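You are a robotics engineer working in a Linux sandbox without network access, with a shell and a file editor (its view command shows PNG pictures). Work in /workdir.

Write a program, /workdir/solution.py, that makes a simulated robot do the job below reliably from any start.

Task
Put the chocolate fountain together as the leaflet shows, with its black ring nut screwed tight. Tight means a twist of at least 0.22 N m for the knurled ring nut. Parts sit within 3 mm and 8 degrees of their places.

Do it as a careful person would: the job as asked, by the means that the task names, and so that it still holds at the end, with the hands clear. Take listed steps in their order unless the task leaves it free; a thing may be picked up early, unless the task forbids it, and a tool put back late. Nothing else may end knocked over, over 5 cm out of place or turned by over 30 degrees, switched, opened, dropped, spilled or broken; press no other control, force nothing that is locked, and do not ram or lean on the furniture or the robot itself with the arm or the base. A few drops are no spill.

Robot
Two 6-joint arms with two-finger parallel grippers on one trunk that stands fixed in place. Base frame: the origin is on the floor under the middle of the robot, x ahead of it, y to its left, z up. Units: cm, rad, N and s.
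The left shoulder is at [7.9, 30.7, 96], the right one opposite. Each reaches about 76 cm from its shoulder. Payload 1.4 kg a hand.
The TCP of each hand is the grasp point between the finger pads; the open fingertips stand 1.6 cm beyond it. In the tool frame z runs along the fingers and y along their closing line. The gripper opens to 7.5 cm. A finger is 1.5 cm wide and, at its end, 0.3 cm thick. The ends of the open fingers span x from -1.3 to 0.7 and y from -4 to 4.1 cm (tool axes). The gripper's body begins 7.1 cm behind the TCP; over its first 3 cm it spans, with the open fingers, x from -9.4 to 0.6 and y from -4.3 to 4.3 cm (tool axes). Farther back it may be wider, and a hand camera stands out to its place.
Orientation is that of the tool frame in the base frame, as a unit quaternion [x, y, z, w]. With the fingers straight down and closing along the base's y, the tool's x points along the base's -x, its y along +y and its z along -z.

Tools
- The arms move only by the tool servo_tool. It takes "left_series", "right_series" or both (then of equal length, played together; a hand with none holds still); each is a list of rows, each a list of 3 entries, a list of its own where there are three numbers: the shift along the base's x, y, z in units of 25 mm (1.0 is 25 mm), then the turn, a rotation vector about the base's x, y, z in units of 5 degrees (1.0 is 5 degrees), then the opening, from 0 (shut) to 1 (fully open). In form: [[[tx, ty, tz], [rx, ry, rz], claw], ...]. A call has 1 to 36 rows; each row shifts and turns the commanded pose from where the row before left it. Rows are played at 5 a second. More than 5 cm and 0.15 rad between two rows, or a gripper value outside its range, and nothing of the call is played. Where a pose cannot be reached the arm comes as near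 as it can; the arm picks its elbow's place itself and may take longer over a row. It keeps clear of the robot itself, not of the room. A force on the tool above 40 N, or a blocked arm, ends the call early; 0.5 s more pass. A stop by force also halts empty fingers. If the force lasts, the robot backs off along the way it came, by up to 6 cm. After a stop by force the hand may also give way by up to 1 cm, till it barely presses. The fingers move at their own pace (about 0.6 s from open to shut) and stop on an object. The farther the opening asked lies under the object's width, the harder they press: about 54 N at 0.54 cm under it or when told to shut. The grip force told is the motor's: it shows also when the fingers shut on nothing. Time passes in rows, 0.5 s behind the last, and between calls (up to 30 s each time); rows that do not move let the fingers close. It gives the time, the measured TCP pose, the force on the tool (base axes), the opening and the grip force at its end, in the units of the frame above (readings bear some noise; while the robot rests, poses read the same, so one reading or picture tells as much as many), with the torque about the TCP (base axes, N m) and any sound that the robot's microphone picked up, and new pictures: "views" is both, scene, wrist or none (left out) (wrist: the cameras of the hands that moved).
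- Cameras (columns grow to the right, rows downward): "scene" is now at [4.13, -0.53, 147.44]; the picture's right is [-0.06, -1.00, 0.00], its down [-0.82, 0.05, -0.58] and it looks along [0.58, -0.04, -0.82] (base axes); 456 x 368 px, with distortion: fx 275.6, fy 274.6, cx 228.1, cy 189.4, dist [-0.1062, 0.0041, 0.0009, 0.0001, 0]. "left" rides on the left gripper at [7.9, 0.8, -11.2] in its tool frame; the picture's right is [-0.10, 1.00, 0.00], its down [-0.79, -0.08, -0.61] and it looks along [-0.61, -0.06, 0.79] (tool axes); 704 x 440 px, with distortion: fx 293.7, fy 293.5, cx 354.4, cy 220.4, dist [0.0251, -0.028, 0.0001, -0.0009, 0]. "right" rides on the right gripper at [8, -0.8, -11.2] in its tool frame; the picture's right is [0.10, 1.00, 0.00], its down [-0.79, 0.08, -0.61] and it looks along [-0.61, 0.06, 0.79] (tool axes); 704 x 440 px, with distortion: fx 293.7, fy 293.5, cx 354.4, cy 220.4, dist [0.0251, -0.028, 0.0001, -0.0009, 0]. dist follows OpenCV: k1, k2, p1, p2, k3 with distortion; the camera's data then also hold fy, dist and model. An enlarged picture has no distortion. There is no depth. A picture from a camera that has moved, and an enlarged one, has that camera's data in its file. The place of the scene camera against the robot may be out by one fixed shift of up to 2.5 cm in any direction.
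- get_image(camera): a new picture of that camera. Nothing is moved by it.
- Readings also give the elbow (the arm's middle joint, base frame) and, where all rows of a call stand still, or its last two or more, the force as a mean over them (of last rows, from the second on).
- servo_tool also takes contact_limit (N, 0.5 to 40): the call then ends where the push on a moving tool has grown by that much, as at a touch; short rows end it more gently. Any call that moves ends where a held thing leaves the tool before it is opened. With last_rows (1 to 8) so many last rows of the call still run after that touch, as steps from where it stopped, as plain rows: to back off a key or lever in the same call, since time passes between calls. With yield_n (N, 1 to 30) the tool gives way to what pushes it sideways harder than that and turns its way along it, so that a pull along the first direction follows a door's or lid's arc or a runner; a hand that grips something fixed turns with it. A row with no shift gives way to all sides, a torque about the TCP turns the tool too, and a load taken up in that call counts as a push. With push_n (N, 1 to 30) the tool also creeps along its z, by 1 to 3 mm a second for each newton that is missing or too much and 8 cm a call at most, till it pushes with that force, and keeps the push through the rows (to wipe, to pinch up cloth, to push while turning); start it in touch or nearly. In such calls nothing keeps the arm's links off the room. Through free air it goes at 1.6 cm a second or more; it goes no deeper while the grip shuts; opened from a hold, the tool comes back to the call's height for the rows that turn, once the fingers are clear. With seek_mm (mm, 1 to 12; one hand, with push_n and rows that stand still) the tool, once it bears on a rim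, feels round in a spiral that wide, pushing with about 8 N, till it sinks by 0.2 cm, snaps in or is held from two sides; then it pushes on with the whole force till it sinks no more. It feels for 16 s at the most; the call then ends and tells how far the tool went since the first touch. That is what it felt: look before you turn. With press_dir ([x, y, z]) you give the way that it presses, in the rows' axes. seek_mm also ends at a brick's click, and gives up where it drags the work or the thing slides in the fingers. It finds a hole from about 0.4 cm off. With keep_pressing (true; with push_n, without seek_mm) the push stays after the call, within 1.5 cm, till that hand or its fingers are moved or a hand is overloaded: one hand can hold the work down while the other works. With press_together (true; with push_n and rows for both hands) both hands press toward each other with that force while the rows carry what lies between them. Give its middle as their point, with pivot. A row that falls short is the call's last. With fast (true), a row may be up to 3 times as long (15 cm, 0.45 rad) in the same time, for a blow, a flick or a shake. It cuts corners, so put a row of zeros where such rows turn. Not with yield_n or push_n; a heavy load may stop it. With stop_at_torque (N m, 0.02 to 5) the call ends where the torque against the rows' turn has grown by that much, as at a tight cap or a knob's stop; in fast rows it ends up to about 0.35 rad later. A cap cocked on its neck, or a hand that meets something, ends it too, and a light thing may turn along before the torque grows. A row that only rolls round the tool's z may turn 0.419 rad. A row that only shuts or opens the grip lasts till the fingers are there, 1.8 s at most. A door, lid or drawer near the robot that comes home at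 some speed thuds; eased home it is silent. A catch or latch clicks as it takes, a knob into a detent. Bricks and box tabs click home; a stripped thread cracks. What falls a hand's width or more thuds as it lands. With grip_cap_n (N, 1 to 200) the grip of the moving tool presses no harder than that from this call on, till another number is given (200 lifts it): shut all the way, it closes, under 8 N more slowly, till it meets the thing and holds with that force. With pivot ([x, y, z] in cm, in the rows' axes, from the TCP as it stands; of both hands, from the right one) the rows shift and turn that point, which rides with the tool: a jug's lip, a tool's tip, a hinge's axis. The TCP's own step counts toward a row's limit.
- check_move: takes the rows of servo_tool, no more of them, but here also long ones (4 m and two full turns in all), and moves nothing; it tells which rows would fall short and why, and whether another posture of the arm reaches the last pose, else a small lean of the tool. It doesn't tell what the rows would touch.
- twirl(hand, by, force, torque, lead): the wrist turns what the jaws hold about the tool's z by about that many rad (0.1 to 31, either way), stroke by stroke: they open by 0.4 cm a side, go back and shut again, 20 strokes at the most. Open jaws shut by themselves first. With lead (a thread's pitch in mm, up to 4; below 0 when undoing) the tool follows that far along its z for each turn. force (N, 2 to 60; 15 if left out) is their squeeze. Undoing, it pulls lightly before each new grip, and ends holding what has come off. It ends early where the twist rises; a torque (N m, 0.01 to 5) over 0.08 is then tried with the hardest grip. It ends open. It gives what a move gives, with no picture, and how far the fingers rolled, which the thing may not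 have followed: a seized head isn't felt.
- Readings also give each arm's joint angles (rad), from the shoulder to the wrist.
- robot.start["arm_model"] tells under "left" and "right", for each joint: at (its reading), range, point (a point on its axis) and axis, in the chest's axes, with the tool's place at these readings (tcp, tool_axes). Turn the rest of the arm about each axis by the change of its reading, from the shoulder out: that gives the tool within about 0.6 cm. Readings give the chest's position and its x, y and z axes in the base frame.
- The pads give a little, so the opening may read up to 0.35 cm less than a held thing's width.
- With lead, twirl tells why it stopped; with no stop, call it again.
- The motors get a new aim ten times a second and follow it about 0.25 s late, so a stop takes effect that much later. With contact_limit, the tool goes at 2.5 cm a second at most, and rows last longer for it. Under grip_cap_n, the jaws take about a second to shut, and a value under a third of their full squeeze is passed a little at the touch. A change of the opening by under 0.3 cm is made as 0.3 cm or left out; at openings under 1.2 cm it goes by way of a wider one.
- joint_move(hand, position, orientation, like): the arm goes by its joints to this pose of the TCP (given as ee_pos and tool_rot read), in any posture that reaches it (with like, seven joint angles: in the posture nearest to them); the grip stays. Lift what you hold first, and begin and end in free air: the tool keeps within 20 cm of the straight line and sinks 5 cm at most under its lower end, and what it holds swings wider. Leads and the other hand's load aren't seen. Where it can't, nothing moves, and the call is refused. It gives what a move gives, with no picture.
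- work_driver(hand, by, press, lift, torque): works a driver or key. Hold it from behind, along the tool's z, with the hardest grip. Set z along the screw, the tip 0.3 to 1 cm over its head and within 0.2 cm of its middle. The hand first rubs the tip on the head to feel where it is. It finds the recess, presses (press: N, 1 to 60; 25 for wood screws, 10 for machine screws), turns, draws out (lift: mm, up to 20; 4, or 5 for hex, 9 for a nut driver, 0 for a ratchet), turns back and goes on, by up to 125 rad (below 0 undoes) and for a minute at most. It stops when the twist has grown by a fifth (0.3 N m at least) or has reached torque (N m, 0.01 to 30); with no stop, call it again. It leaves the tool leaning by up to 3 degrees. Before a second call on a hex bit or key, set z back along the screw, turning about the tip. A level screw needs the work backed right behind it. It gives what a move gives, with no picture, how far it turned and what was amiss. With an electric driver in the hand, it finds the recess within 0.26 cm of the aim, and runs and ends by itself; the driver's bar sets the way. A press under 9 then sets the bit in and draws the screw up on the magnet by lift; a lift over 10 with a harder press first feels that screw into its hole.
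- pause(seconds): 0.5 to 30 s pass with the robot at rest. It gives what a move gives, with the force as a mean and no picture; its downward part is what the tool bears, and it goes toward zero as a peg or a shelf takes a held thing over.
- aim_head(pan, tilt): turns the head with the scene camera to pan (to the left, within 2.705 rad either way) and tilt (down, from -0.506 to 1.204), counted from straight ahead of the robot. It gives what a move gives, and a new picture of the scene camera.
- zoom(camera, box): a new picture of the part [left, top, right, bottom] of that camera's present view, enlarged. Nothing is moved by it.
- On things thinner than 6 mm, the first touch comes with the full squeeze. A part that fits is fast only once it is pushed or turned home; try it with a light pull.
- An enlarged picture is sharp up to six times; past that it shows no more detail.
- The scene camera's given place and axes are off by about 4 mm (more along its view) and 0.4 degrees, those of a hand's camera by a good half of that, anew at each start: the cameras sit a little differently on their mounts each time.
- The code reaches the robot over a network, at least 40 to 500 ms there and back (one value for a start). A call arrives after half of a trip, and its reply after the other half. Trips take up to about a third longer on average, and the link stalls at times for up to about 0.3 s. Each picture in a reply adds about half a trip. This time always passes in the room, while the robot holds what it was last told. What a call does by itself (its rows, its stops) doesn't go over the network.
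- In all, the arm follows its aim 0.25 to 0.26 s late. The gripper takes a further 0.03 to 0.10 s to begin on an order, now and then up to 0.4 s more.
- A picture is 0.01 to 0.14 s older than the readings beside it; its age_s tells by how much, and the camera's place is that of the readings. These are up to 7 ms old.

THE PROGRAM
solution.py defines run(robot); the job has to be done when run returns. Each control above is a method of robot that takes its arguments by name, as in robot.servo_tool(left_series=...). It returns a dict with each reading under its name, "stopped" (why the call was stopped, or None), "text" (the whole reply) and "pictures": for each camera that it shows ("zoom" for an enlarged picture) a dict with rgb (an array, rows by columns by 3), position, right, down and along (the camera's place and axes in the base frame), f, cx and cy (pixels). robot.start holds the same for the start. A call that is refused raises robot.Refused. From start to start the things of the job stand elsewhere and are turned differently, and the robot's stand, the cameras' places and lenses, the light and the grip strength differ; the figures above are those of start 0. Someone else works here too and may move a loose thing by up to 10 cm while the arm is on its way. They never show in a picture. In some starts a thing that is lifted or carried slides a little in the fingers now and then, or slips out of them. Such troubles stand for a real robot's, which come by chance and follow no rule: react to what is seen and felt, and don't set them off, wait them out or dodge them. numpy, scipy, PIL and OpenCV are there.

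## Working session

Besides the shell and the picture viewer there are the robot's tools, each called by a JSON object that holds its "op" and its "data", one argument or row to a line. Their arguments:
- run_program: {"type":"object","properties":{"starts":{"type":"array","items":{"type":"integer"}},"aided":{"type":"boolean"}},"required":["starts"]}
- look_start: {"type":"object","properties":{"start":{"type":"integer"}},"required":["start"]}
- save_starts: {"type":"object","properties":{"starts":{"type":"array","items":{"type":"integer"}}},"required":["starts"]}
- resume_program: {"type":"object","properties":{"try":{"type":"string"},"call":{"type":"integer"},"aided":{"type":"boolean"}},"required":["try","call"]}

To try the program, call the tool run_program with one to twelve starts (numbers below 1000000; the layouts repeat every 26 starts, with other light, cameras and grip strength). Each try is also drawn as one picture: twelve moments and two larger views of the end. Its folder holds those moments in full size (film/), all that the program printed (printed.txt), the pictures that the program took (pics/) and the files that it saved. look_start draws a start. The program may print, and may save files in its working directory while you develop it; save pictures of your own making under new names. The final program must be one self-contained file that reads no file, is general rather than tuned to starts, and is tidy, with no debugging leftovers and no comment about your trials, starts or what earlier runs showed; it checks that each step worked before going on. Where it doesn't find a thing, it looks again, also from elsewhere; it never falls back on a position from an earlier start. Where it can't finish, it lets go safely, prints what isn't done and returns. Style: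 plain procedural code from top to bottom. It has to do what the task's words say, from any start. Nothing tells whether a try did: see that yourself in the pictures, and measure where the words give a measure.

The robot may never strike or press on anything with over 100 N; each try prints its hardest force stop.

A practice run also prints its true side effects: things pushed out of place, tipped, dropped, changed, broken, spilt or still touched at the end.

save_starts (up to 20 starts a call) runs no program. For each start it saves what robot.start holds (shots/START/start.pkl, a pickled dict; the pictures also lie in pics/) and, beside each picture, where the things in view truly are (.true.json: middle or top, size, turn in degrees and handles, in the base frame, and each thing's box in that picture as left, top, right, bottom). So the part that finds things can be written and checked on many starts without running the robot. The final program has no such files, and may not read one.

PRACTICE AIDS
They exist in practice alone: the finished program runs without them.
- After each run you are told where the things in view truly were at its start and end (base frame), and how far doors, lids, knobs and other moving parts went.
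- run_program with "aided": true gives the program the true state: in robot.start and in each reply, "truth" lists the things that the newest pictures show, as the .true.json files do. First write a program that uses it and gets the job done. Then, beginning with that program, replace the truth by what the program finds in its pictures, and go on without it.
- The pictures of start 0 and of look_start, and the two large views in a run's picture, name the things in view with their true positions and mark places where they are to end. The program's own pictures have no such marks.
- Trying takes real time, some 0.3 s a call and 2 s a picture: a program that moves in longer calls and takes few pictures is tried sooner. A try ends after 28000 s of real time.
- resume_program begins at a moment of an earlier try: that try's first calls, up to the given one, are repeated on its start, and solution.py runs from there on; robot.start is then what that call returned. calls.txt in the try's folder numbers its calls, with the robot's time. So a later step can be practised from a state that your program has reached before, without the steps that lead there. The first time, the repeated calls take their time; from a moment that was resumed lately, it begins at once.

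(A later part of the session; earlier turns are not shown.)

```bash
cd /workdir && ls && ls src && wc -l solution.py src/* && cat build.py
```

```text
__pycache__
build.py
calib.py
calib2.py
dev.py
dv.py
e1.py
e10.py
e11.py
e2.py
e3.py
e4.py
e5.py
e6.py
e7.py
e8.py
e9.py
ed.py
kin.py
lay.py
mont.py
p1.py
p2.py
p3.py
p4.py
p5.py
p6.py
pics
q1.py
q2.py
q3.py
q4.py
q5.py
q6.py
rs.py
runs
shapes0.py
shapes1.py
shots
solution.py
src
st.py
start0
t1.py
t10.py
t11.py
t12.py
t13.py
t14.py
t15.py
t16.py
t17.py
t2.py
t3.py
t4.py
t5.py
t6.py
t7.py
t8.py
t9.py
tmp
vis.py
a_head.py
b_arm.py
c_vision.py
d_state.py
e_motion.py
f_find.py
g_plan.py
h_steps.py
z_dev.py
  1633 solution.py
   138 src/a_head.py
    68 src/b_arm.py
   246 src/c_vision.py
   228 src/d_state.py
   167 src/e_motion.py
   192 src/f_find.py
   127 src/g_plan.py
   497 src/h_steps.py
   106 src/z_dev.py
  3402 total
"""build.py [dev|final] : joins src/*.py into solution.py"""
import sys,glob,re
def source(dev=True):
    s="".join(open(f).read() for f in sorted(glob.glob("/workdir/src/[a-y]_*.py")))
    if dev: return s+open("/workdir/src/z_dev.py").read()
    return "".join(l for l in s.splitlines(True) if "#dbg" not in l)
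if __name__=="__main__":
    s=source(sys.argv[1]!="final")
    for a in sys.argv[2:]: s+="\n"+(open(a).read() if a.endswith(".py") else a)+"\n"
    compile(s,"solution.py","exec"); open("/workdir/solution.py","w").write(s)
```

```bash
cd /workdir && cat src/a_head.py src/b_arm.py src/c_vision.py
```

```text
"""Put the chocolate fountain together: basin, ring nut, auger, column, three tiers, crown.

Every part is a solid of revolution whose edges are fitted to the pictures. The frame of the scene
camera serves as the world. What the hand cameras see of known parts tells how far each arm truly
lies from its readings. Lengths are in cm, angles in rad; a pose is a pair (position, rotation matrix).
"""
from types import SimpleNamespace

import cv2
import numpy as np
from scipy.spatial.transform import Rotation

UP = np.array([0.0, 0.0, 1.0])
HANDS = ("left", "right")
SIDE = {"left": 1, "right": -1}


def tier(radius):
    dome = [(radius + (2.15 - radius) * share, 0.59 + 1.89 * share, 0) for share in (1 / 3, 2 / 3)]
    return [(radius - 0.3, 0, 0), (radius, 0, 1), (radius - 0.04, 0.4, 1), *dome, (2.15, 2.29, 1), (2.15, 4.2, 1),
            (1.785, 4.2, 1), (1.785, 1.15, 0), (2.15, 0.9, 0), (2.15, 1.8, 0)]


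# Half cross-sections as corners (radius, height, shows as an edge), counter-clockwise.
PROFILE = {name: np.array(corners, float) for name, corners in {
    "base": [(0, 0, 0), (7.4, 0, 0), (7.4, 5, 1), (6, 6, 1), (6, 6.2, 1), (2.24, 6.2, 0), (2.24, 8.25, 0),
             (2.09, 8.6, 1), (1.92, 8.6, 1), (1.78, 8.42, 1), (1.78, 6.2, 0), (0, 6.2, 0)],
    "basin": [(2.29, 0, 0), (4.5, 0, 0), (8.78, 1.87, 1), (8.9, 3.4, 1), (8.58, 3.4, 1), (8.49, 2.1, 1),
              (4.5, 0.39, 0), (2.29, 0.39, 1)],
    "nut": [(2.27, 0.19, 1), (2.48, 0, 0), (2.8, 0, 1), (2.8, 1.6, 1), (2.27, 1.6, 1)],
    "auger": [(0, 0, 0), (0.92, 0, 1), (0.92, 1.94, 1), (0.5, 2.3, 0), (0.5, 15.55, 0), (0.35, 15.7, 1), (0, 15.7, 0)],
    "column": [(1.43, 0, 0), (1.75, 0.35, 0), (1.75, 4.6, 0), (2.15, 4.6, 1), (2.15, 5.02, 1), (1.75, 5.02, 0),
               (1.75, 15.8, 0), (1.44, 16.2, 1)],
    "large tier": tier(6.19),
    "medium tier": tier(5.0),
    "small tier": tier(3.91),
    "crown": [(1.78, 0.15, 1), (2.15, 0, 1), (2.15, 1.5, 1), (2.65, 2.0, 0), (2.8, 3.2, 1), (2.59, 3.2, 1),
              (1.78, 1.5, 1)],
}.items()}
HEIGHT = {name: corners[:, 1].max() for name, corners in PROFILE.items()}
RADIUS = {name: corners[:, 0].max() for name, corners in PROFILE.items()} | {"auger": 1.3}
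PATTERNED = ("auger", "nut")  # the parts whose turn about their own axis shows
LOBES, LOBE_DEPTH = 12, 0.021
FLIGHT = dict(pitch=2.233, start=2.5, taper=11.7, end=14.0, thick=0.215)


class Trouble(Exception):
    """A step cannot be done."""


# ---------------------------------------------------------------- geometry

def unit(v):
    v = np.asarray(v, float)
    return v / (np.linalg.norm(v, axis=-1, keepdims=True) + 1e-12)


def turn(vector):
    return cv2.Rodrigues(np.array(vector, float))[0]


def turn_vector(matrix):
    return Rotation.from_matrix(matrix).as_rotvec()


def swing(a, b):
    """The least rotation that takes the direction a to b."""
    axis = np.cross(a, b)
    return turn(unit(axis) * np.arctan2(np.linalg.norm(axis), np.dot(a, b)))


def angle(a, b):
    return np.arccos(np.clip(np.dot(a, b), -1, 1))


def compose(a, b):
    return a[0] + a[1] @ b[0], a[1] @ b[1]


def invert(pose):
    return -pose[0] @ pose[1], pose[1].T


def outward(pose, points):
    return points @ pose[1].T + pose[0]


def inward(pose, points):
    return (points - pose[0]) @ pose[1]


def nudge(pose, twist):
    """Shift and turn a pose in its own axes."""
    return compose(pose, (twist[:3], turn(twist[3:])))


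def twist_to(a, b):
    """The nudge that takes the pose a to b."""
    return np.r_[inward(a, b[0]), turn_vector(a[1].T @ b[1])]


def shifted(pose, shift):
    return pose[0] + shift, pose[1]


def on_axis(pose, height):
    return pose[0] + height * pose[1][:, 2]


def facing(pose, heading):
    """The pose with the same place and axis whose y points, as nearly as it can, to the left of the heading."""
    z = pose[1][:, 2]
    x = unit(np.cross(ring(heading + np.pi / 2), z))
    return pose[0], np.column_stack([x, np.cross(z, x), z])


def stands(pose):
    return pose[1][2, 2] > 0.85


def way_up(pose):
    """The way in which a part is lifted: along its axis if it stands."""
    return pose[1][:, 2] if stands(pose) else UP


def raised(pose, height):
    return shifted(pose, height * way_up(pose))


def doubt(across, along, lean, spin, height=0.0):
    """Covariance of a part's nudge, where it leans about a point at that height."""
    lever = np.eye(6)
    lever[0, 4], lever[1, 3] = -height, height
    return lever @ np.diag(np.square([across, across, along, lean, lean, spin])) @ lever.T


def ring(angles):
    return np.stack([np.cos(angles), np.sin(angles), 0 * angles], -1)


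# ---------------------------------------------------------------- the arms

UPPER_ARM, FOREARM, WRIST, HAND, TCP_OFFSET = 26.4, 25.22, 7.4, 16.64, 4.39
WRIST_LIMITS = np.array([1.536, 1.536, 2.059])
PAD = np.array([-0.1, 0.0, 0.6])


def shoulder(hand):
    return np.array([6.0, 30.0 * SIDE[hand], 96.0])


def arm_chain(hand, q):
    """The places of the joints and the pose of the tool. q: bearing, shoulder, elbow, wrist pitch, yaw and roll."""
    out, across = ring(q[0]), ring(q[0] + np.pi / 2)
    pitch = q[1] + q[2] + 0.2404 + q[3]
    slopes = np.array([np.pi / 2, q[1], q[1] + q[2], pitch, pitch + np.pi / 2])[:, None]
    ways = np.sin(slopes) * out + np.cos(slopes) * UP
    places = shoulder(hand) + np.cumsum(ways[:4] * [[2], [UPPER_ARM], [FOREARM], [WRIST]], 0)
    z = np.cos(q[4]) * ways[3] + np.sin(q[4]) * across
    x = turn(q[5] * z) @ ways[4]
    return places, (places[3] + HAND * z + TCP_OFFSET * x, np.column_stack([x, np.cross(z, x), z]))


def arm_joints(hand, tool):
    """Joint angles for a tool pose, and how much farther the arm could stretch."""
    x, z = tool[1][:, 0], tool[1][:, 2]
    wrist = tool[0] - HAND * z - TCP_OFFSET * x - shoulder(hand)
    bearing = np.arctan2(wrist[1], wrist[0])
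    out, across = ring(bearing), ring(bearing + np.pi / 2)
    pitch = np.arctan2(z @ out, z[2]) % (2 * np.pi)
    r, h = wrist @ out - 2 - WRIST * np.sin(pitch), wrist[2] - WRIST * np.cos(pitch)
    elbow = np.arccos(np.clip((r * r + h * h - UPPER_ARM ** 2 - FOREARM ** 2) / (2 * UPPER_ARM * FOREARM), -1, 1))
    lift = np.arctan2(r, h) - np.arctan2(FOREARM * np.sin(elbow), UPPER_ARM + FOREARM * np.cos(elbow))
    level = np.cos(pitch) * out - np.sin(pitch) * UP
    q = np.array([bearing, lift, elbow, pitch - lift - elbow - 0.2404, np.arcsin(np.clip(z @ across, -1, 1)),
                  np.arctan2(x @ np.cross(z, level), x @ level)])
    return q, UPPER_ARM + FOREARM - np.hypot(r, h)


def tool_axes(heading, tilt):
    """Fingers that lean from straight down toward the heading, closing on a level line."""
    return turn(heading * UP) @ turn([0, -tilt, 0]) @ np.diag([-1.0, 1, -1])


def heading_of(axes):
    return np.arctan2(-axes[0, 1], axes[1, 1])


def box(xs, ys, zs):
    return np.array([[[(x, y, z) for x in xs] for y in ys] for z in zs], float)


def hand_blocks(width):
    """The hand as eight-cornered blocks in the tool's frame: fingers, their rack, palm, wrist, motor and camera."""
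    y = width / 2
    finger = np.array([[[(0, y, 1.6), (0.7, y, 1.6)], [(0, y + 0.3, 1.6), (0.7, y + 0.3, 1.6)]],
                       [[(-5.2, y, -6), (0.6, y, -7)], [(-2.5, y + 2.5, -7), (0.6, y + 2.5, -7)]]])
    return np.array([finger, finger * (1, -1, 1), box((-5.2, 0.6), (-4.6, 4.6), (-7.5, -6.3)),
                     box((-9.4, 0.6), (-4.6, 4.6), (-11, -7.1)), box((-7.6, -1.2), (-3.2, 3.2), (-20, -11)),
                     box((-15, -4.4), (-3.2, 3.2), (-20, -13.3)), box((0.6, 6.5), (-1.5, 1.5), (-13.2, -10.5)),
                     box((6.4, 9.6), (-2.4, 2.4), (-13.6, -10.2))])


def hand_points(width):
    share = np.linspace([1, 0], [0, 1], 5)
    return np.einsum("ai,bj,ck,nijkd->nabcd", share, share[::2], share, hand_blocks(width)).reshape(-1, 3)

# ---------------------------------------------------------------- edges of the parts

def face_normals(profile):
    step = np.roll(profile, -1, 0) - profile
    return unit(np.c_[step[:, 1], -step[:, 0]])


def hidden(name, points, eye):
    """Which points the part hides from the eye (all in the part's frame)."""
    profile = PROFILE[name][:, :2]
    normal, side, ray = face_normals(profile), np.roll(profile, -1, 0) - profile, eye - points
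    nr, nz, level = normal[:, :1], normal[:, 1:], (normal * profile).sum(1)[:, None]
    u, w = level - nz * points[:, 2], -nz * ray[:, 2]
    a = nr ** 2 * (ray[:, :2] ** 2).sum(1) - w * w + 1e-12
    b = nr ** 2 * (points[:, :2] * ray[:, :2]).sum(1) - u * w
    c = nr ** 2 * (points[:, :2] ** 2).sum(1) - u * u
    root = np.sqrt(np.maximum(b * b - a * c, 0))
    t = np.stack([(-b - root) / a, (-b + root) / a])
    r = np.hypot(points[:, 0] + t * ray[:, 0], points[:, 1] + t * ray[:, 1])
    z = points[:, 2] + t * ray[:, 2]
    share = ((r - profile[:, :1]) * side[:, :1] + (z - profile[:, 1:]) * side[:, 1:]) / (side ** 2).sum(1)[:, None]
    return ((t > 1e-4) & (t < 1) & (share >= 0) & (share <= 1) & (np.abs(nr * r + nz * z - level) < 2e-3)).any((0, 1))


def flight_radius(z):
    return np.interp(z, [FLIGHT["taper"], FLIGHT["end"]], [RADIUS["auger"], 0.5]) * (z > FLIGHT["start"] - 0.2)


def behind_flight(points, eye):
    """Which points the auger's screw flight hides."""
    q = points + np.linspace(0.25, 4.5, 18)[:, None, None] * unit(eye - points)
    turns = np.unwrap(np.arctan2(q[..., 1], q[..., 0]), axis=0) / (2 * np.pi)
    phase = (q[..., 2] - FLIGHT["start"]) / FLIGHT["pitch"] - turns
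    inside = np.hypot(q[..., 0], q[..., 1]) < flight_radius(q[..., 2])
    return ((np.diff(np.floor(phase), axis=0) != 0) & inside[1:]).any(0)


def edges(name, eye, step):
    """Points and tangents on the edges that the eye sees, in the part's frame."""
    profile = PROFILE[name]
    normal = face_normals(profile)
    reach, bearing = np.hypot(eye[0], eye[1]), np.arctan2(eye[1], eye[0])
    found = []
    for i, (r, z, sharp) in enumerate(profile):
        if sharp:
            e = ring(np.linspace(0, 2 * np.pi, int(np.clip(2 * np.pi * r / step, 12, 150)), endpoint=False))
            m = unit(normal[i] + normal[i - 1])
            found.append((r * e + z * UP, np.cross(UP, e), m[0] * e + m[1] * UP))
        dr, dz = profile[(i + 1) % len(profile), :2] - (r, z)
        nr, nz = normal[i]
        count = int(min(np.hypot(dr, dz) / step, 80))
        if nr > 0.05 and count and name != "nut" and abs(nr * r + nz * (z - eye[2])) < nr * reach:
            s = (np.arange(count)[:, None] + 0.5) / count
            for e in ring(bearing + np.array([-1, 1]) * np.arccos((nr * r + nz * (z - eye[2])) / (nr * reach))):
                line = (r + s * dr) * e + (z + s * dz) * UP
                found.append(np.broadcast_arrays(line, unit(dr * e + dz * UP), nr * e + nz * UP))
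    if name == "auger":
        z = np.arange(FLIGHT["start"], 13.2, max(step, 0.2) / 3.5)
        e = ring(2 * np.pi * (z - FLIGHT["start"]) / FLIGHT["pitch"])
        rim = flight_radius(z)[:, None] * e + z[:, None] * UP
        tangent = unit(np.gradient(rim, axis=0))
        for face in (-1, 1):
            seen = (((eye - rim) * e).sum(1) > 0) | (face * (eye - rim)[:, 2] > 0)
            found.append(((rim + face * FLIGHT["thick"] / 2 * UP)[seen], tangent[seen], e[seen]))
    points, tangents, normals = (np.concatenate(column) for column in zip(*found))
    seen = ~hidden(name, points + 0.02 * normals, eye)
    if name == "auger":
        seen &= ~behind_flight(points, eye)
    points, tangents = points[seen], tangents[seen]
    if name == "nut":
        phase = LOBES * np.arctan2(points[:, 1:2], points[:, :1])
        radial = points * (1, 1, 0)
        points = points + LOBE_DEPTH * np.cos(phase) * radial
        tangents = unit(tangents - LOBE_DEPTH * LOBES * np.sin(phase) * unit(radial))
    return points, tangents


# ---------------------------------------------------------------- finding a part in a picture

def make_view(picture):
    axes = Rotation.from_matrix(np.column_stack([picture["right"], picture["down"], picture["along"]])).as_matrix()
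    image = cv2.GaussianBlur(16 * np.sqrt(picture["rgb"].astype(np.float32) + 8), (0, 0), 0.8)
    return dict(pose=(np.array(picture["position"], float), axes), image=image, flow={},
                rgb=picture["rgb"],  #dbg
                mask=np.zeros(image.shape[:2], np.uint8),
                focal=np.array([picture["f"], picture.get("fy", picture["f"])]),
                centre=np.array([picture["cx"], picture["cy"]]), dist=np.array(picture.get("dist", np.zeros(5))))


def project(view, points, pose=None):
    local = inward(pose or view["pose"], points)
    depth = np.maximum(local[..., 2], 0.5)
    x, y = local[..., 0] / depth, local[..., 1] / depth
    k1, k2, p1, p2 = view["dist"][:4]
    if k1:
        r2 = np.minimum(x * x + y * y, 2.2)
        gain = 1 + k1 * r2 + k2 * r2 * r2
        x, y = x * gain + 2 * p1 * x * y + p2 * (r2 + 2 * x * x), y * gain + p1 * (r2 + 2 * y * y) + 2 * p2 * x * y
    return np.stack([x, y], -1) * view["focal"] + view["centre"]


def visible_edges(name, pose, view, others, spacing):
    """Edge points that show past the others (posed in the part's frame): their places, pixels and normals."""
    eye = inward(pose, view["pose"][0])
    points, tangents = edges(name, eye, spacing * np.linalg.norm(eye - HEIGHT[name] / 2 * UP) / view["focal"][0])
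    world = outward(pose, points)
    pixels = project(view, world)
    seen = (pixels > 3).all(1) & (pixels < np.array(view["mask"].shape[::-1]) - 4).all(1)
    seen &= inward(view["pose"], world)[:, 2] > 3
    seen[seen] = view["mask"][pixels[seen, 1].astype(int), pixels[seen, 0].astype(int)] == 0
    for other, where in others.items():
        seen[seen] = ~hidden(other, inward(where, points[seen]), inward(where, eye))
    along = unit(project(view, world[seen] + 0.01 * tangents[seen] @ pose[1].T) - pixels[seen])
    return points[seen], pixels[seen], np.c_[-along[:, 1], along[:, 0]]


def edge_flow(view, shrink):
    """Edge directions as doubled angles, so that they add up whichever side is the brighter."""
    if shrink not in view["flow"]:
        gx, gy = cv2.Sobel(view["image"], -1, 1, 0) / 8, cv2.Sobel(view["image"], -1, 0, 1) / 8
        flow = np.dstack([(gx * gx - gy * gy).mean(2), 2 * (gx * gy).mean(2)])
        flow /= (gx * gx + gy * gy).mean(2, keepdims=True) + 9
        flow[view["mask"] > 0] = 0
        view["flow"][shrink] = cv2.GaussianBlur(flow, (0, 0), 0.6 * shrink)[::shrink, ::shrink]
    return view["flow"][shrink]


def slide(name, pose, view, others, reach, shrink):
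    """The best shift of the part across the picture, up to reach, and its score."""
    points, pixels, normals = visible_edges(name, pose, view, others, 3 + 1.5 * shrink)
    if len(points) < 12:
        return -1.0, pose
    depth = inward(view["pose"], outward(pose, points.mean(0)))[2]
    pad = int(min(np.ceil(reach * view["focal"][0] / depth / shrink), 150))
    cells = np.round(pixels / shrink).astype(int)
    low, high = cells.min(0), cells.max(0) + 1
    stencil = np.zeros((high[1] - low[1], high[0] - low[0], 2), np.float32)
    np.add.at(stencil, (cells[:, 1] - low[1], cells[:, 0] - low[0]),
              np.c_[normals[:, 0] ** 2 - normals[:, 1] ** 2, 2 * normals[:, 0] * normals[:, 1]])
    flow = cv2.copyMakeBorder(edge_flow(view, shrink), pad, pad + 2, pad, pad + 2, cv2.BORDER_CONSTANT)
    score = cv2.matchTemplate(flow[low[1]:high[1] + 2 * pad, low[0]:high[0] + 2 * pad], stencil, cv2.TM_CCORR)
    best = np.array(np.unravel_index(score.argmax(), score.shape))[::-1] - pad
    shift = view["pose"][1][:, :2] @ (best * shrink * depth / view["focal"])
    return score.max() / (len(points) + 10), shifted(pose, shift)


def cross_edges(view, pixels, normals, reach):
    """Offsets and strengths of the picture's edges along each normal. The soft edges of reflections count little."""
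    steps = np.arange(-reach - 4, reach + 4.1, 0.5)
    lines = pixels[:, None] + steps[:, None] * normals[:, None]
    along = np.c_[-normals[:, 1], normals[:, 0]][:, None]
    colour = sum(cv2.remap(view["image"], (lines + k * along).astype(np.float32), None, cv2.INTER_CUBIC,
                           borderMode=cv2.BORDER_REPLICATE) for k in (-4, -2, 0, 2, 4)) / 5
    fine, broad = colour[:, 7:-5] - colour[:, 5:-7], (colour[:, 12:] - colour[:, :-12]) / 6
    slope = np.linalg.norm(fine, axis=2) / np.sqrt(3)
    sharp = np.clip(2.5 - (fine * broad).sum(2) / (slope ** 2 + 1e-6), 0, 1)[:, 1:-1]
    a, b, c = slope[:, :-2], slope[:, 1:-1], slope[:, 2:]
    peak = (b > a) & (b >= c)
    return steps[7:-7] + 0.25 * peak * (a - c) / np.minimum(a - 2 * b + c, -1e-6), peak * sharp * b * b / (b * b + 2.5)


def edge_motion(view, pose, points, pixels, normals):
    """How far each edge point moves along its normal with a nudge of the part."""
    moves = [project(view, outward(pose, points + 0.01 * way)) - pixels for way in np.eye(3)]
    pull = np.stack([(move * normals).sum(1) / 0.01 for move in moves], 1)
    return np.c_[pull, np.cross(points, pull)]


def scatter(name, pose, view, others, spread):
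    """The best few of many random nudges with the covariance spread, scored on the picture's fine edges."""
    points, pixels, normals = visible_edges(name, pose, view, others, 9)
    if len(points) < 12:
        return []
    strength = cv2.GaussianBlur(cross_edges(view, pixels, normals, 30)[1], (13, 1), 2.5)
    twists = np.random.default_rng(0).multivariate_normal(np.zeros(6), spread, 40000)
    cells = np.clip(2 * twists @ edge_motion(view, pose, points, pixels, normals).T + 61.5, 0, 122).astype(int)
    return [nudge(pose, twist) for twist in twists[np.argsort(-strength[np.arange(len(points)), cells].sum(1))[:6]]]


def refine(name, pose, view, others, guess, spread, reaches):
    """Draw the part's edges onto those of the picture, held lightly to a guess with the covariance spread."""
    prior = np.linalg.inv(spread)
    for reach in reaches:
        points, pixels, normals = visible_edges(name, pose, view, others, 5)
        if len(points) < 12:
            return dict(pose=guess, score=0.0, worst=0.0, count=0)
        offset, strength = cross_edges(view, pixels, normals, reach + 1)
        jacobian = edge_motion(view, pose, points, pixels, normals)
        twist, back, rows = np.zeros(6), twist_to(pose, guess), np.arange(len(points))
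        for width in np.geomspace(reach / 2, reach / 4, 5):
            weight = strength / (1 + ((offset - (jacobian @ twist)[:, None]) / width) ** 2) ** 2
            chosen = weight.argmax(1)
            weight, target = weight[rows, chosen], offset[rows, chosen]
            weighted = jacobian.T * weight / (2 * width) ** 2
            twist = np.linalg.solve(weighted @ jacobian + prior, weighted @ target + prior @ back)
        pose = nudge(pose, twist)
    error = np.linalg.inv(weighted @ jacobian + np.diag([1e-2] * 3 + [1.0] * 3))
    # The score of the edges that run in the worst matched direction is low where a straight line passes for a part.
    by_direction = np.linalg.solve(normals.T @ normals + 5 * np.eye(2), normals.T * weight @ normals)
    return dict(pose=pose, score=weight.sum() / (len(points) + 10), worst=np.linalg.eigvals(by_direction).real.min(),
                count=len(points), middle=points.mean(0), size=np.linalg.norm(pixels.std(0)), error=error,
                rest=error @ weighted @ (target - jacobian @ twist))


def best_fit(name, starts, view, others, guess, spread, reaches=(3, 2, 2)):
    """The best of the poses that the starts are drawn to."""
    matches = [refine(name, start, view, others, guess, 4 * spread, reaches) for start in starts]
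    return max(matches, key=lambda match: (match["score"] - 0.1) * (match["count"] + 10))["pose"]


def ladder(limit, step):
    count = int(np.ceil(limit / step - 0.5))
    return np.arange(-count, count + 1) * step


def locate(name, pose, view, others, spread):
    """Search for a part round a guessed pose, as far as the covariance spread suggests."""
    middle = on_axis(pose, HEIGHT[name] / 2)
    distance = np.linalg.norm(middle - view["pose"][0])
    sight = (middle - view["pose"][0]) / distance
    lever = pose[1] @ np.c_[np.eye(3), np.cross(np.eye(3), HEIGHT[name] / 2 * UP).T]
    wander = lever @ spread @ lever.T
    depth = 2.5 * np.sqrt(sight @ wander @ sight)
    reach = 0.1 + 2.5 * np.sqrt(np.trace(wander) - sight @ wander @ sight)
    lean, spin = 2.5 * np.sqrt(max(spread[3, 3], spread[4, 4])), 2.5 * np.sqrt(spread[5, 5])
    size = max(RADIUS[name], HEIGHT[name] / 2) * view["focal"][0] / distance
    shrink = int(np.clip(size * min(max(lean, 0.5 * depth / distance), 0.2) / 4, 2, 8))
    grain = shrink / size
    spins = {"auger": ladder(min(spin, 2.8), 0.7), "nut": ladder(min(spin, 0.2), 0.17)}.get(name, [0.0])
    rungs = ladder(lean, 3 * grain)
    tilts = [(x, y, 0) for x in rungs for y in rungs if np.hypot(x, y) < lean + 1.5 * grain]
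    trials = []
    for rotation in [pose[1] @ turn(tilt) @ turn(roll * UP) for tilt in tilts for roll in spins]:
        for far in ladder(depth, 2 * grain * distance):
            trial = middle + far * sight - HEIGHT[name] / 2 * rotation[:, 2], rotation
            trials.append(slide(name, trial, view, others, reach, shrink))
    trials.sort(key=lambda trial: -trial[0])
    best = best_fit(name, [pose] + [trial for _, trial in trials[:4]], view, others, pose, spread, (6, 4, 3, 2, 2))
    if name == "column":
        # Its outline is faint beside its reflections, and little of it tells its height.
        best = best_fit(name, [best] + scatter(name, pose, view, others, 2 * spread), view, others, pose, spread)
        rises = ladder(0.3 + 2.5 * np.sqrt(spread[2, 2]), 0.3) - inward(pose, best[0])[2]
        higher = [shifted(best, rise * best[1][:, 2]) for rise in rises]
        best = best_fit(name, [best] + higher, view, others, pose, spread)
    return refine(name, best, view, others, pose, 4 * spread, (3, 2, 2))
```

```bash
cd /workdir && cat src/d_state.py src/e_motion.py
```

```text
# ---------------------------------------------------------------- what is known of arms and parts

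# One Kalman filter holds six joint offsets and a shift for each arm, and a nudge for each part.
SLOT = {hand: slice(9 * i, 9 * i + 9) for i, hand in enumerate(HANDS)}
SLOT |= {name: slice(18 + 6 * i, 24 + 6 * i) for i, name in enumerate(PROFILE)}
ARM_ERROR = np.array([0.03] * 6 + [0.5] * 3)
ARM_DRIFT = np.array([0.004] * 6 + [0.07] * 3)


def new_job(robot):
    size = SLOT["crown"].stop
    job = SimpleNamespace(robot=robot, x=np.zeros(size), cov=np.zeros((size, size)), anchor={}, parent={},
                          read={}, joints={}, width={}, claw={hand: 1.0 for hand in HANDS}, lens={}, table=None,
                          calibrated=set(), spots=[], taken=None, fumbled=None, failed_at=[])
    take_readings(job, robot.start)
    job.seen_at = dict(job.joints)
    for camera, picture in robot.start["pictures"].items():
        view = make_view(picture)
        mount = compose(invert(job.read[camera]), view["pose"]) if camera in HANDS else view["pose"]
        job.lens[camera] = view | dict(pose=mount)
    doubt_world(job, 1.4)
    return job


def doubt_world(job, amount):
    """Allow for the scene camera being off by about so much, which shifts all that it sees alike."""
    shift = np.zeros((len(job.x), 3))
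    for hand in HANDS:
        shift[SLOT[hand]][6:] = np.eye(3)
    for name in job.anchor:
        if job.parent[name] is None:
            shift[SLOT[name]][:3] = job.anchor[name][1].T
    job.cov += amount ** 2 * shift @ shift.T


def take_readings(job, reply):
    job.reply = reply
    for hand in HANDS:
        job.read[hand] = np.array(reply[hand + "_ee_pos"]), Rotation.from_quat(reply[hand + "_tool_rot"]).as_matrix()
        job.joints[hand], job.width[hand] = arm_joints(hand, job.read[hand])[0], reply[hand + "_grip_width"]


def put(job, name, parent, pose, spread):
    """Start afresh with a part: its pose on its parent (a hand, the base or None) and the covariance of that."""
    job.anchor[name], job.parent[name] = pose, parent
    job.x[SLOT[name]] = job.cov[SLOT[name]] = job.cov[:, SLOT[name]] = 0
    job.cov[SLOT[name], SLOT[name]] = spread


def forget(job, name):
    del job.anchor[name], job.parent[name]


def loosen(job, name, across, along, lean, spin=0.0, height=0.0):
    """Allow for a part having moved by about so much."""
    job.cov[SLOT[name], SLOT[name]] += doubt(across, along, lean, spin, height)


def local_pose(job, name, x=None):
    return nudge(job.anchor[name], (job.x if x is None else x)[SLOT[name]])


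def pose_of(job, name, x=None):
    """The true pose of a tool or a part."""
    x = job.x if x is None else x
    if name in HANDS:
        return shifted(arm_chain(name, job.joints[name] + x[SLOT[name]][:6])[1], x[SLOT[name]][6:])
    if job.parent[name] is None:
        return local_pose(job, name, x)
    return compose(pose_of(job, job.parent[name], x), local_pose(job, name, x))


def eye_of(job, camera, x=None):
    mount = job.lens[camera]["pose"]
    return compose(pose_of(job, camera, x), mount) if camera in HANDS else mount


def read_joints(job, hand, tool):
    """The joint readings at which the tool truly has this pose, and their slack (rad, or dm left to reach)."""
    error = job.x[SLOT[hand]]
    q, spare = arm_joints(hand, shifted(tool, -error[6:]))
    q -= error[:6]
    wrist = (WRIST_LIMITS - np.abs(q[3:])).min() * np.cos(q[4])
    return q, min(spare / 10, (q[2] - 0.2) / 2, 2.7 - q[2], q[1] + 1.0, wrist)


def reading(job, hand, tool):
    """The pose that is read when the tool truly has this one."""
    return arm_chain(hand, read_joints(job, hand, tool)[0])[1]


def held_by(job, hand):
    return next((name for name, parent in job.parent.items() if parent == hand), None)


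def assembly(job):
    """The base and what sits on it, from the top down."""
    return [name for name in PROFILE if name == "base" or job.parent.get(name) == "base"][::-1]


def sensitivity(job, camera, name):
    """How the part's pose before the camera changes with the filter's state."""
    def relative(x):
        return compose(invert(eye_of(job, camera, x)), pose_of(job, name, x))

    jacobian, now = np.zeros((6, len(job.x))), relative(job.x)
    for key in {camera, name, job.parent[name]} & set(SLOT):
        for i in range(SLOT[key].start, SLOT[key].stop):
            jacobian[:, i] = twist_to(now, relative(job.x + 1e-4 * (np.arange(len(job.x)) == i))) / 1e-4
    return jacobian


def spread_of(job, camera, name):
    jacobian = sensitivity(job, camera, name)
    return jacobian @ job.cov @ jacobian.T + doubt(0.02, 0.02, 0.003, 0.003)


def sighting(match, eye, name):
    """The pose before the camera that a match gives, and its covariance with the errors that all its edges share."""
    sight = match["middle"] - inward(match["pose"], eye[0])
    error = match["error"] + doubt(0.015, 0.015, 0.004, 0.02, match["middle"][2])
    error[:3, :3] += np.outer(sight, sight) * (0.002 ** 2 + (0.25 / match["size"]) ** 2)
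    if name == "auger":
        screw = np.r_[0, 0, FLIGHT["pitch"] / (2 * np.pi), 0, 0, 1]
        error += np.outer(screw, screw) * 0.2 ** 2
    if name == "column" and inward(match["pose"], eye[0])[2] < HEIGHT[name] + 2:
        error[2, 2] += 0.3 ** 2  # without its dark mouth, little tells how high it stands
    return compose(invert(eye), nudge(match["pose"], match["rest"])), error


def absorb(job, camera, name, seen, error):
    """Update the filter with a sighting, unless it lies too far from what is known."""
    before = job.x.copy()
    for _ in range(3):
        jacobian = sensitivity(job, camera, name)
        surprise = twist_to(pose_of(job, name), compose(eye_of(job, camera), seen)) + jacobian @ (job.x - before)
        weight = np.linalg.inv(jacobian @ job.cov @ jacobian.T + error)
        gain = job.cov @ jacobian.T @ weight
        job.x = before + gain @ surprise
    job.odd = np.sqrt(surprise @ weight @ surprise)  #dbg
    if surprise @ weight @ surprise > 6 ** 2:
        job.x = before
        return False
    job.cov -= gain @ jacobian @ job.cov
    job.cov = (job.cov + job.cov.T) / 2
    return True


# ---------------------------------------------------------------- looking

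def outline(name, pose):
    """Points round the rims of a part."""
    circle = ring(np.linspace(0, 2 * np.pi, 16, endpoint=False))
    corners = [(RADIUS[name], 2), (RADIUS[name], 12), (1, 0), (0.5, HEIGHT[name])] if name == "auger" else PROFILE[name]
    return outward(pose, np.concatenate([corner[0] * circle + corner[1] * UP for corner in corners]))


def mask_arms(job, camera, view):
    cube = box((-1, 1), (-1, 1), (-1, 1)).reshape(-1, 3)
    for hand in HANDS:
        tool, blocks = pose_of(job, hand), hand_blocks(job.width[hand]).reshape(-1, 8, 3)
        shapes = [outward(tool, block[:, None] + 0.25 * cube) for block in blocks[:3 if camera == hand else None]]
        if camera != hand:
            error = job.x[SLOT[hand]]
            places = arm_chain(hand, job.joints[hand] + error[:6])[0] + error[6:]
            shapes += [places[i:i + 2, None] + 3.2 * cube for i in range(3)]
        for points in (shape.reshape(-1, 3) for shape in shapes):
            if inward(view["pose"], points)[:, 2].min() > (0 if camera == hand else 2):
                pixels = np.clip(project(view | dict(dist=np.zeros(5)) if camera == hand else view, points), -2e4, 2e4)
                cv2.fillConvexPoly(view["mask"], cv2.convexHull(pixels.astype(np.int32)), 1)


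def enlarge(job, camera, corner, size):
    """An enlarged view of a part of the picture, with the arms masked out."""
    reply = job.robot.zoom(camera=camera, box=[int(round(v)) for v in np.r_[corner, corner + size]])
    view = make_view(reply["pictures"]["zoom"]) | dict(pose=eye_of(job, camera))
    mask_arms(job, camera, view)
    return view


def snapshot(job, camera, points):
    """An enlarged view of these points; None if they lie outside the picture."""
    lens, eye = job.lens[camera], eye_of(job, camera)
    full = np.array(lens["mask"].shape[::-1])
    pixels = project(lens, points[inward(eye, points)[:, 2] > 2], eye)
    if not ((pixels > 0) & (pixels < full)).all(1).any():
        return None
    low, high = np.maximum(pixels.min(0), 0), np.minimum(pixels.max(0), full)
    size = full * np.clip(((high - low) / full).max(), 1 / 6 if camera == "scene" else 0.4, 1)
    return enlarge(job, camera, np.clip((low + high - size) / 2, 0, full - size), size)


def neighbours(job, name, eye):
    """The parts that may stand between the eye and this one, posed in its frame."""
    def cone(part):
        ray = on_axis(pose_of(job, part), HEIGHT[part] / 2) - eye
        return unit(ray), np.arctan2(np.hypot(RADIUS[part], HEIGHT[part] / 2), 0.8 * np.linalg.norm(ray))

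    back, (sight, width) = invert(pose_of(job, name)), cone(name)
    return {other: compose(back, pose_of(job, other)) for other in job.anchor
            if other != name and angle(sight, cone(other)[0]) < width + cone(other)[1]}


def look(job, camera, names, framed=None, least=0.3):
    """Take a picture of the framed parts and learn from it where the named ones are. Gives those that were found."""
    for hand in HANDS:
        # The farther an arm is from where it was last seen, the less its known errors hold.
        moved = np.linalg.norm(job.joints[hand] - job.seen_at[hand])
        job.cov[SLOT[hand], SLOT[hand]] += np.diag(ARM_DRIFT ** 2) * min(moved, 1.5)
    job.seen_at = dict(job.joints)
    points = []
    for name in framed or names:
        margin = 0.5 + 2 * np.sqrt(np.diag(spread_of(job, camera, name))[:3].max())
        points += [outline(name, pose_of(job, name)) + margin * way for way in np.r_[np.eye(3), -np.eye(3)]]
    view = snapshot(job, camera, np.concatenate(points))
    found = []
    for name in names if view else []:
        view["pose"] = eye_of(job, camera)
        others = neighbours(job, name, view["pose"][0])
        match = locate(name, pose_of(job, name), view, others, spread_of(job, camera, name))
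        job.odd, job.was = 0, pose_of(job, name)  #dbg
        clear = match["score"] > least and match["count"] >= 40
        if clear and absorb(job, camera, name, *sighting(match, view["pose"], name)):
            found.append(name)
        note_match(job, camera, name, view, match, others, name in found)  #dbg
    return found


# ---------------------------------------------------------------- moving

def distance_map(name):
    """Distance to a part's surface over its half cross-section, in cells of 1 mm from 6 cm under it."""
    free = np.ones((290, 160), np.uint8)
    cv2.fillPoly(free, [np.int32(np.round(10 * (PROFILE[name][:, :2] + (0, 6))))], 0)
    if name == "auger":
        free[80:190, :14] = 0
    if name == "base":
        free[70:100, :84] = 0
    return cv2.distanceTransform(free, cv2.DIST_L2, 5) / 10


DISTANCE = {name: distance_map(name) for name in PROFILE}


def surroundings(job, *left_out):
    return {name: pose_of(job, name) for name in job.anchor if name not in left_out and job.parent[name] not in HANDS}


def clearance(points, obstacles):
    """The least distance of the points from the parts, counted up to 6 cm."""
    least = 6.0
    for name, pose in obstacles.items():
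        local = inward(pose, points)
        rows = np.clip(10 * local[:, 2] + 60.5, 0, 289).astype(int)
        columns = np.minimum(10 * np.hypot(local[:, 0], local[:, 1]) + 0.5, 159).astype(int)
        least = min(least, DISTANCE[name][rows, columns].min())
    return least


def body_clearance(job, points):
    """The least distance of the points from the platform that the arms stand on."""
    return np.maximum(points[:, 0] - 17, points[:, 2] - job.table - 18).min()


def play(job, hand, aims, still=2, start=None, **options):
    """Run the tool through these poses, given as they are read, then let it come to rest."""
    rows, last = [], start or job.read[hand]
    for aim in aims:
        shift, rotation = aim[0] - last[0], turn_vector(aim[1] @ last[1].T)
        rows.append([list(shift / 2.5), list(np.degrees(rotation) / 5), job.claw[hand]])
        last = aim
    rows += [[[0, 0, 0], [0, 0, 0], job.claw[hand]]] * still
    for first in range(0, len(rows), 36):
        take_readings(job, job.robot.servo_tool(**{hand + "_series": rows[first:first + 36]}, views="none", **options))
        note_move(job, hand, last, len(rows))  #dbg
        if job.reply["stopped"] and not options:
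            raise Trouble(f"the {hand} arm was stopped: {job.reply['stopped']}")
        if "out of reach" in job.reply["text"]:
            raise Trouble(f"the {hand} arm fell short")
        if job.reply["stopped"]:
            return False
    return True


def between(hand, a, b, pace=1.0):
    """Joint angles from a to b in steps that one row can take."""
    tools = [arm_chain(hand, a + share * (b - a))[1] for share in np.linspace(0, 1, 7)]
    steps = np.array([twist_to(*pair) for pair in zip(tools, tools[1:])])
    rows = 6 * max(np.linalg.norm(steps[:, :3], axis=1).max() / 3.2, np.linalg.norm(steps[:, 3:], axis=1).max() / 0.11)
    return list(np.linspace(a, b, int(np.ceil(rows / pace + 1e-6)) + 1)[1:])


def glide(job, hand, tool, start=None, pace=0.4, **options):
    """Move the tool straight to a true pose; with a start, by the step from there, wherever the tool stands."""
    start = start or pose_of(job, hand)
    twist = twist_to(start, tool)
    count = int(np.ceil(max(np.linalg.norm(twist[:3]) / 3.2, np.linalg.norm(twist[3:]) / 0.11) / pace + 1e-6))
    path = [read_joints(job, hand, nudge(start, twist * i / count)) for i in range(count + 1)]
    if min(slack for _, slack in path[1:]) < 0.01:
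        raise Trouble(f"the {hand} arm cannot reach there")
    aims = [arm_chain(hand, q)[1] for q, _ in path]
    return play(job, hand, aims[1:], start=aims[0], **options)


def settle(job, hand, tool, within=0.12):
    """Move to a true pose and take out what the soft joints leave over."""
    for again in range(3):
        error = twist_to(pose_of(job, hand), tool)
        if again and np.linalg.norm(error[:3]) > 1.6:
            raise Trouble(f"something is in the way of the {hand} hand")
        if np.linalg.norm(error[:3]) < within and np.linalg.norm(error[3:]) < within / 8:
            return
        glide(job, hand, tool)


def within_reach(job, hand, tools):
    """The first of these poses that the tool can take."""
    for tool in tools:
        if read_joints(job, hand, tool)[1] > 0.04:
            return tool
    raise Trouble(f"the {hand} arm cannot reach there")


def set_claw(job, hand, width):
    job.claw[hand] = float(np.clip(width / 7.5, 0, 1))
    play(job, hand, [], 4)


def way_out(job, hand, tool, height):
    """Joint angles that lift the tool to a height and draw it back from the leaflet behind the base."""
    inwards = unit((shoulder(hand) - tool[0]) * (1, 1, 0))
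    rise = max(height - tool[0][2], 0)
    while rise > 0 and read_joints(job, hand, shifted(tool, rise * UP))[1] < 0.05:
        rise -= 1
    path = [shifted(tool, max(rise, 0) * share * UP) for share in (0.5, 1)]
    limit = pose_of(job, "base")[0][0] + 12
    for back in range(0, 30):
        via = shifted(tool, max(height - tool[0][2], 0) * UP + back * inwards)
        if via[0][0] < limit and read_joints(job, hand, via)[1] > 0.05:
            path.append(via)
            break
    return [read_joints(job, hand, pose)[0] for pose in path]


def travel(job, hand, tool):
    """Take the tool to a true pose on the lowest way that keeps it and its load clear of everything."""
    goal, slack = read_joints(job, hand, tool)
    if slack < 0.01:
        raise Trouble(f"the {hand} arm cannot reach there")
    load, error, obstacles = held_by(job, hand), job.x[SLOT[hand]], surroundings(job)
    points = np.concatenate([hand_points(job.width[hand])] + ([outline(load, local_pose(job, load))] if load else []))

    def room(q):
        world = outward(shifted(arm_chain(hand, q + error[:6])[1], error[6:]), points)
        return min(clearance(world, obstacles), world[:, 2].min() - job.table - 2, body_clearance(job, world))

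    start = pose_of(job, hand)
    ends, routes = (room(job.joints[hand]), room(goal)), []
    for height in min(start[0][2], tool[0][2]) + np.arange(0, 40, 4):
        stops = [job.joints[hand]] + way_out(job, hand, start, height) + way_out(job, hand, tool, height)[::-1] + [goal]
        legs = [(a, b) for a, b in zip(stops, stops[1:]) if np.abs(a - b).max() > 1e-4]
        path = [q for a, b in legs for q in between(hand, a, b, 0.8 if load else 1)]
        tools = [arm_chain(hand, q)[1] for q in path or [goal]]
        wanted = [min(4, *(have + 0.4 * np.linalg.norm(aim[0] - end[0]) for have, end in
                           zip(ends, (job.read[hand], tools[-1])))) for aim in tools]
        short = max(want - room(q) for want, q in zip(wanted, path or [goal]))
        routes.append((short, tools))
        if short < 0.5:
            break
    short, tools = min(routes, key=lambda route: route[0])
    note(job, "travel", hand, "height %.0f short %.1f ends %.1f %.1f" % (height, short, *ends))  #dbg
    if short > 2.5:
        raise Trouble(f"no free way for the {hand} arm")
    play(job, hand, tools)


def park_pose(hand):
    return np.array([16.0, 58.0 * SIDE[hand], 105.0]), tool_axes(1.2 * SIDE[hand], 0.35)


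def park(job, hand):
    """Take a hand out of the scene camera's view, but keep a load over the table, where it came from."""
    if held_by(job, hand):
        travel(job, hand, within_reach(job, hand, [shifted(job.taken, rise * UP) for rise in (8, 5, 3)]))
    elif np.linalg.norm(pose_of(job, hand)[0] - park_pose(hand)[0]) > 8:
        travel(job, hand, park_pose(hand))


def unfold(job):
    """From the start, swing both arms out of the scene camera's view."""
    for hand in HANDS:
        path = between(hand, job.joints[hand], arm_joints(hand, park_pose(hand))[0])
        play(job, hand, [arm_chain(hand, q)[1] for q in path])
```

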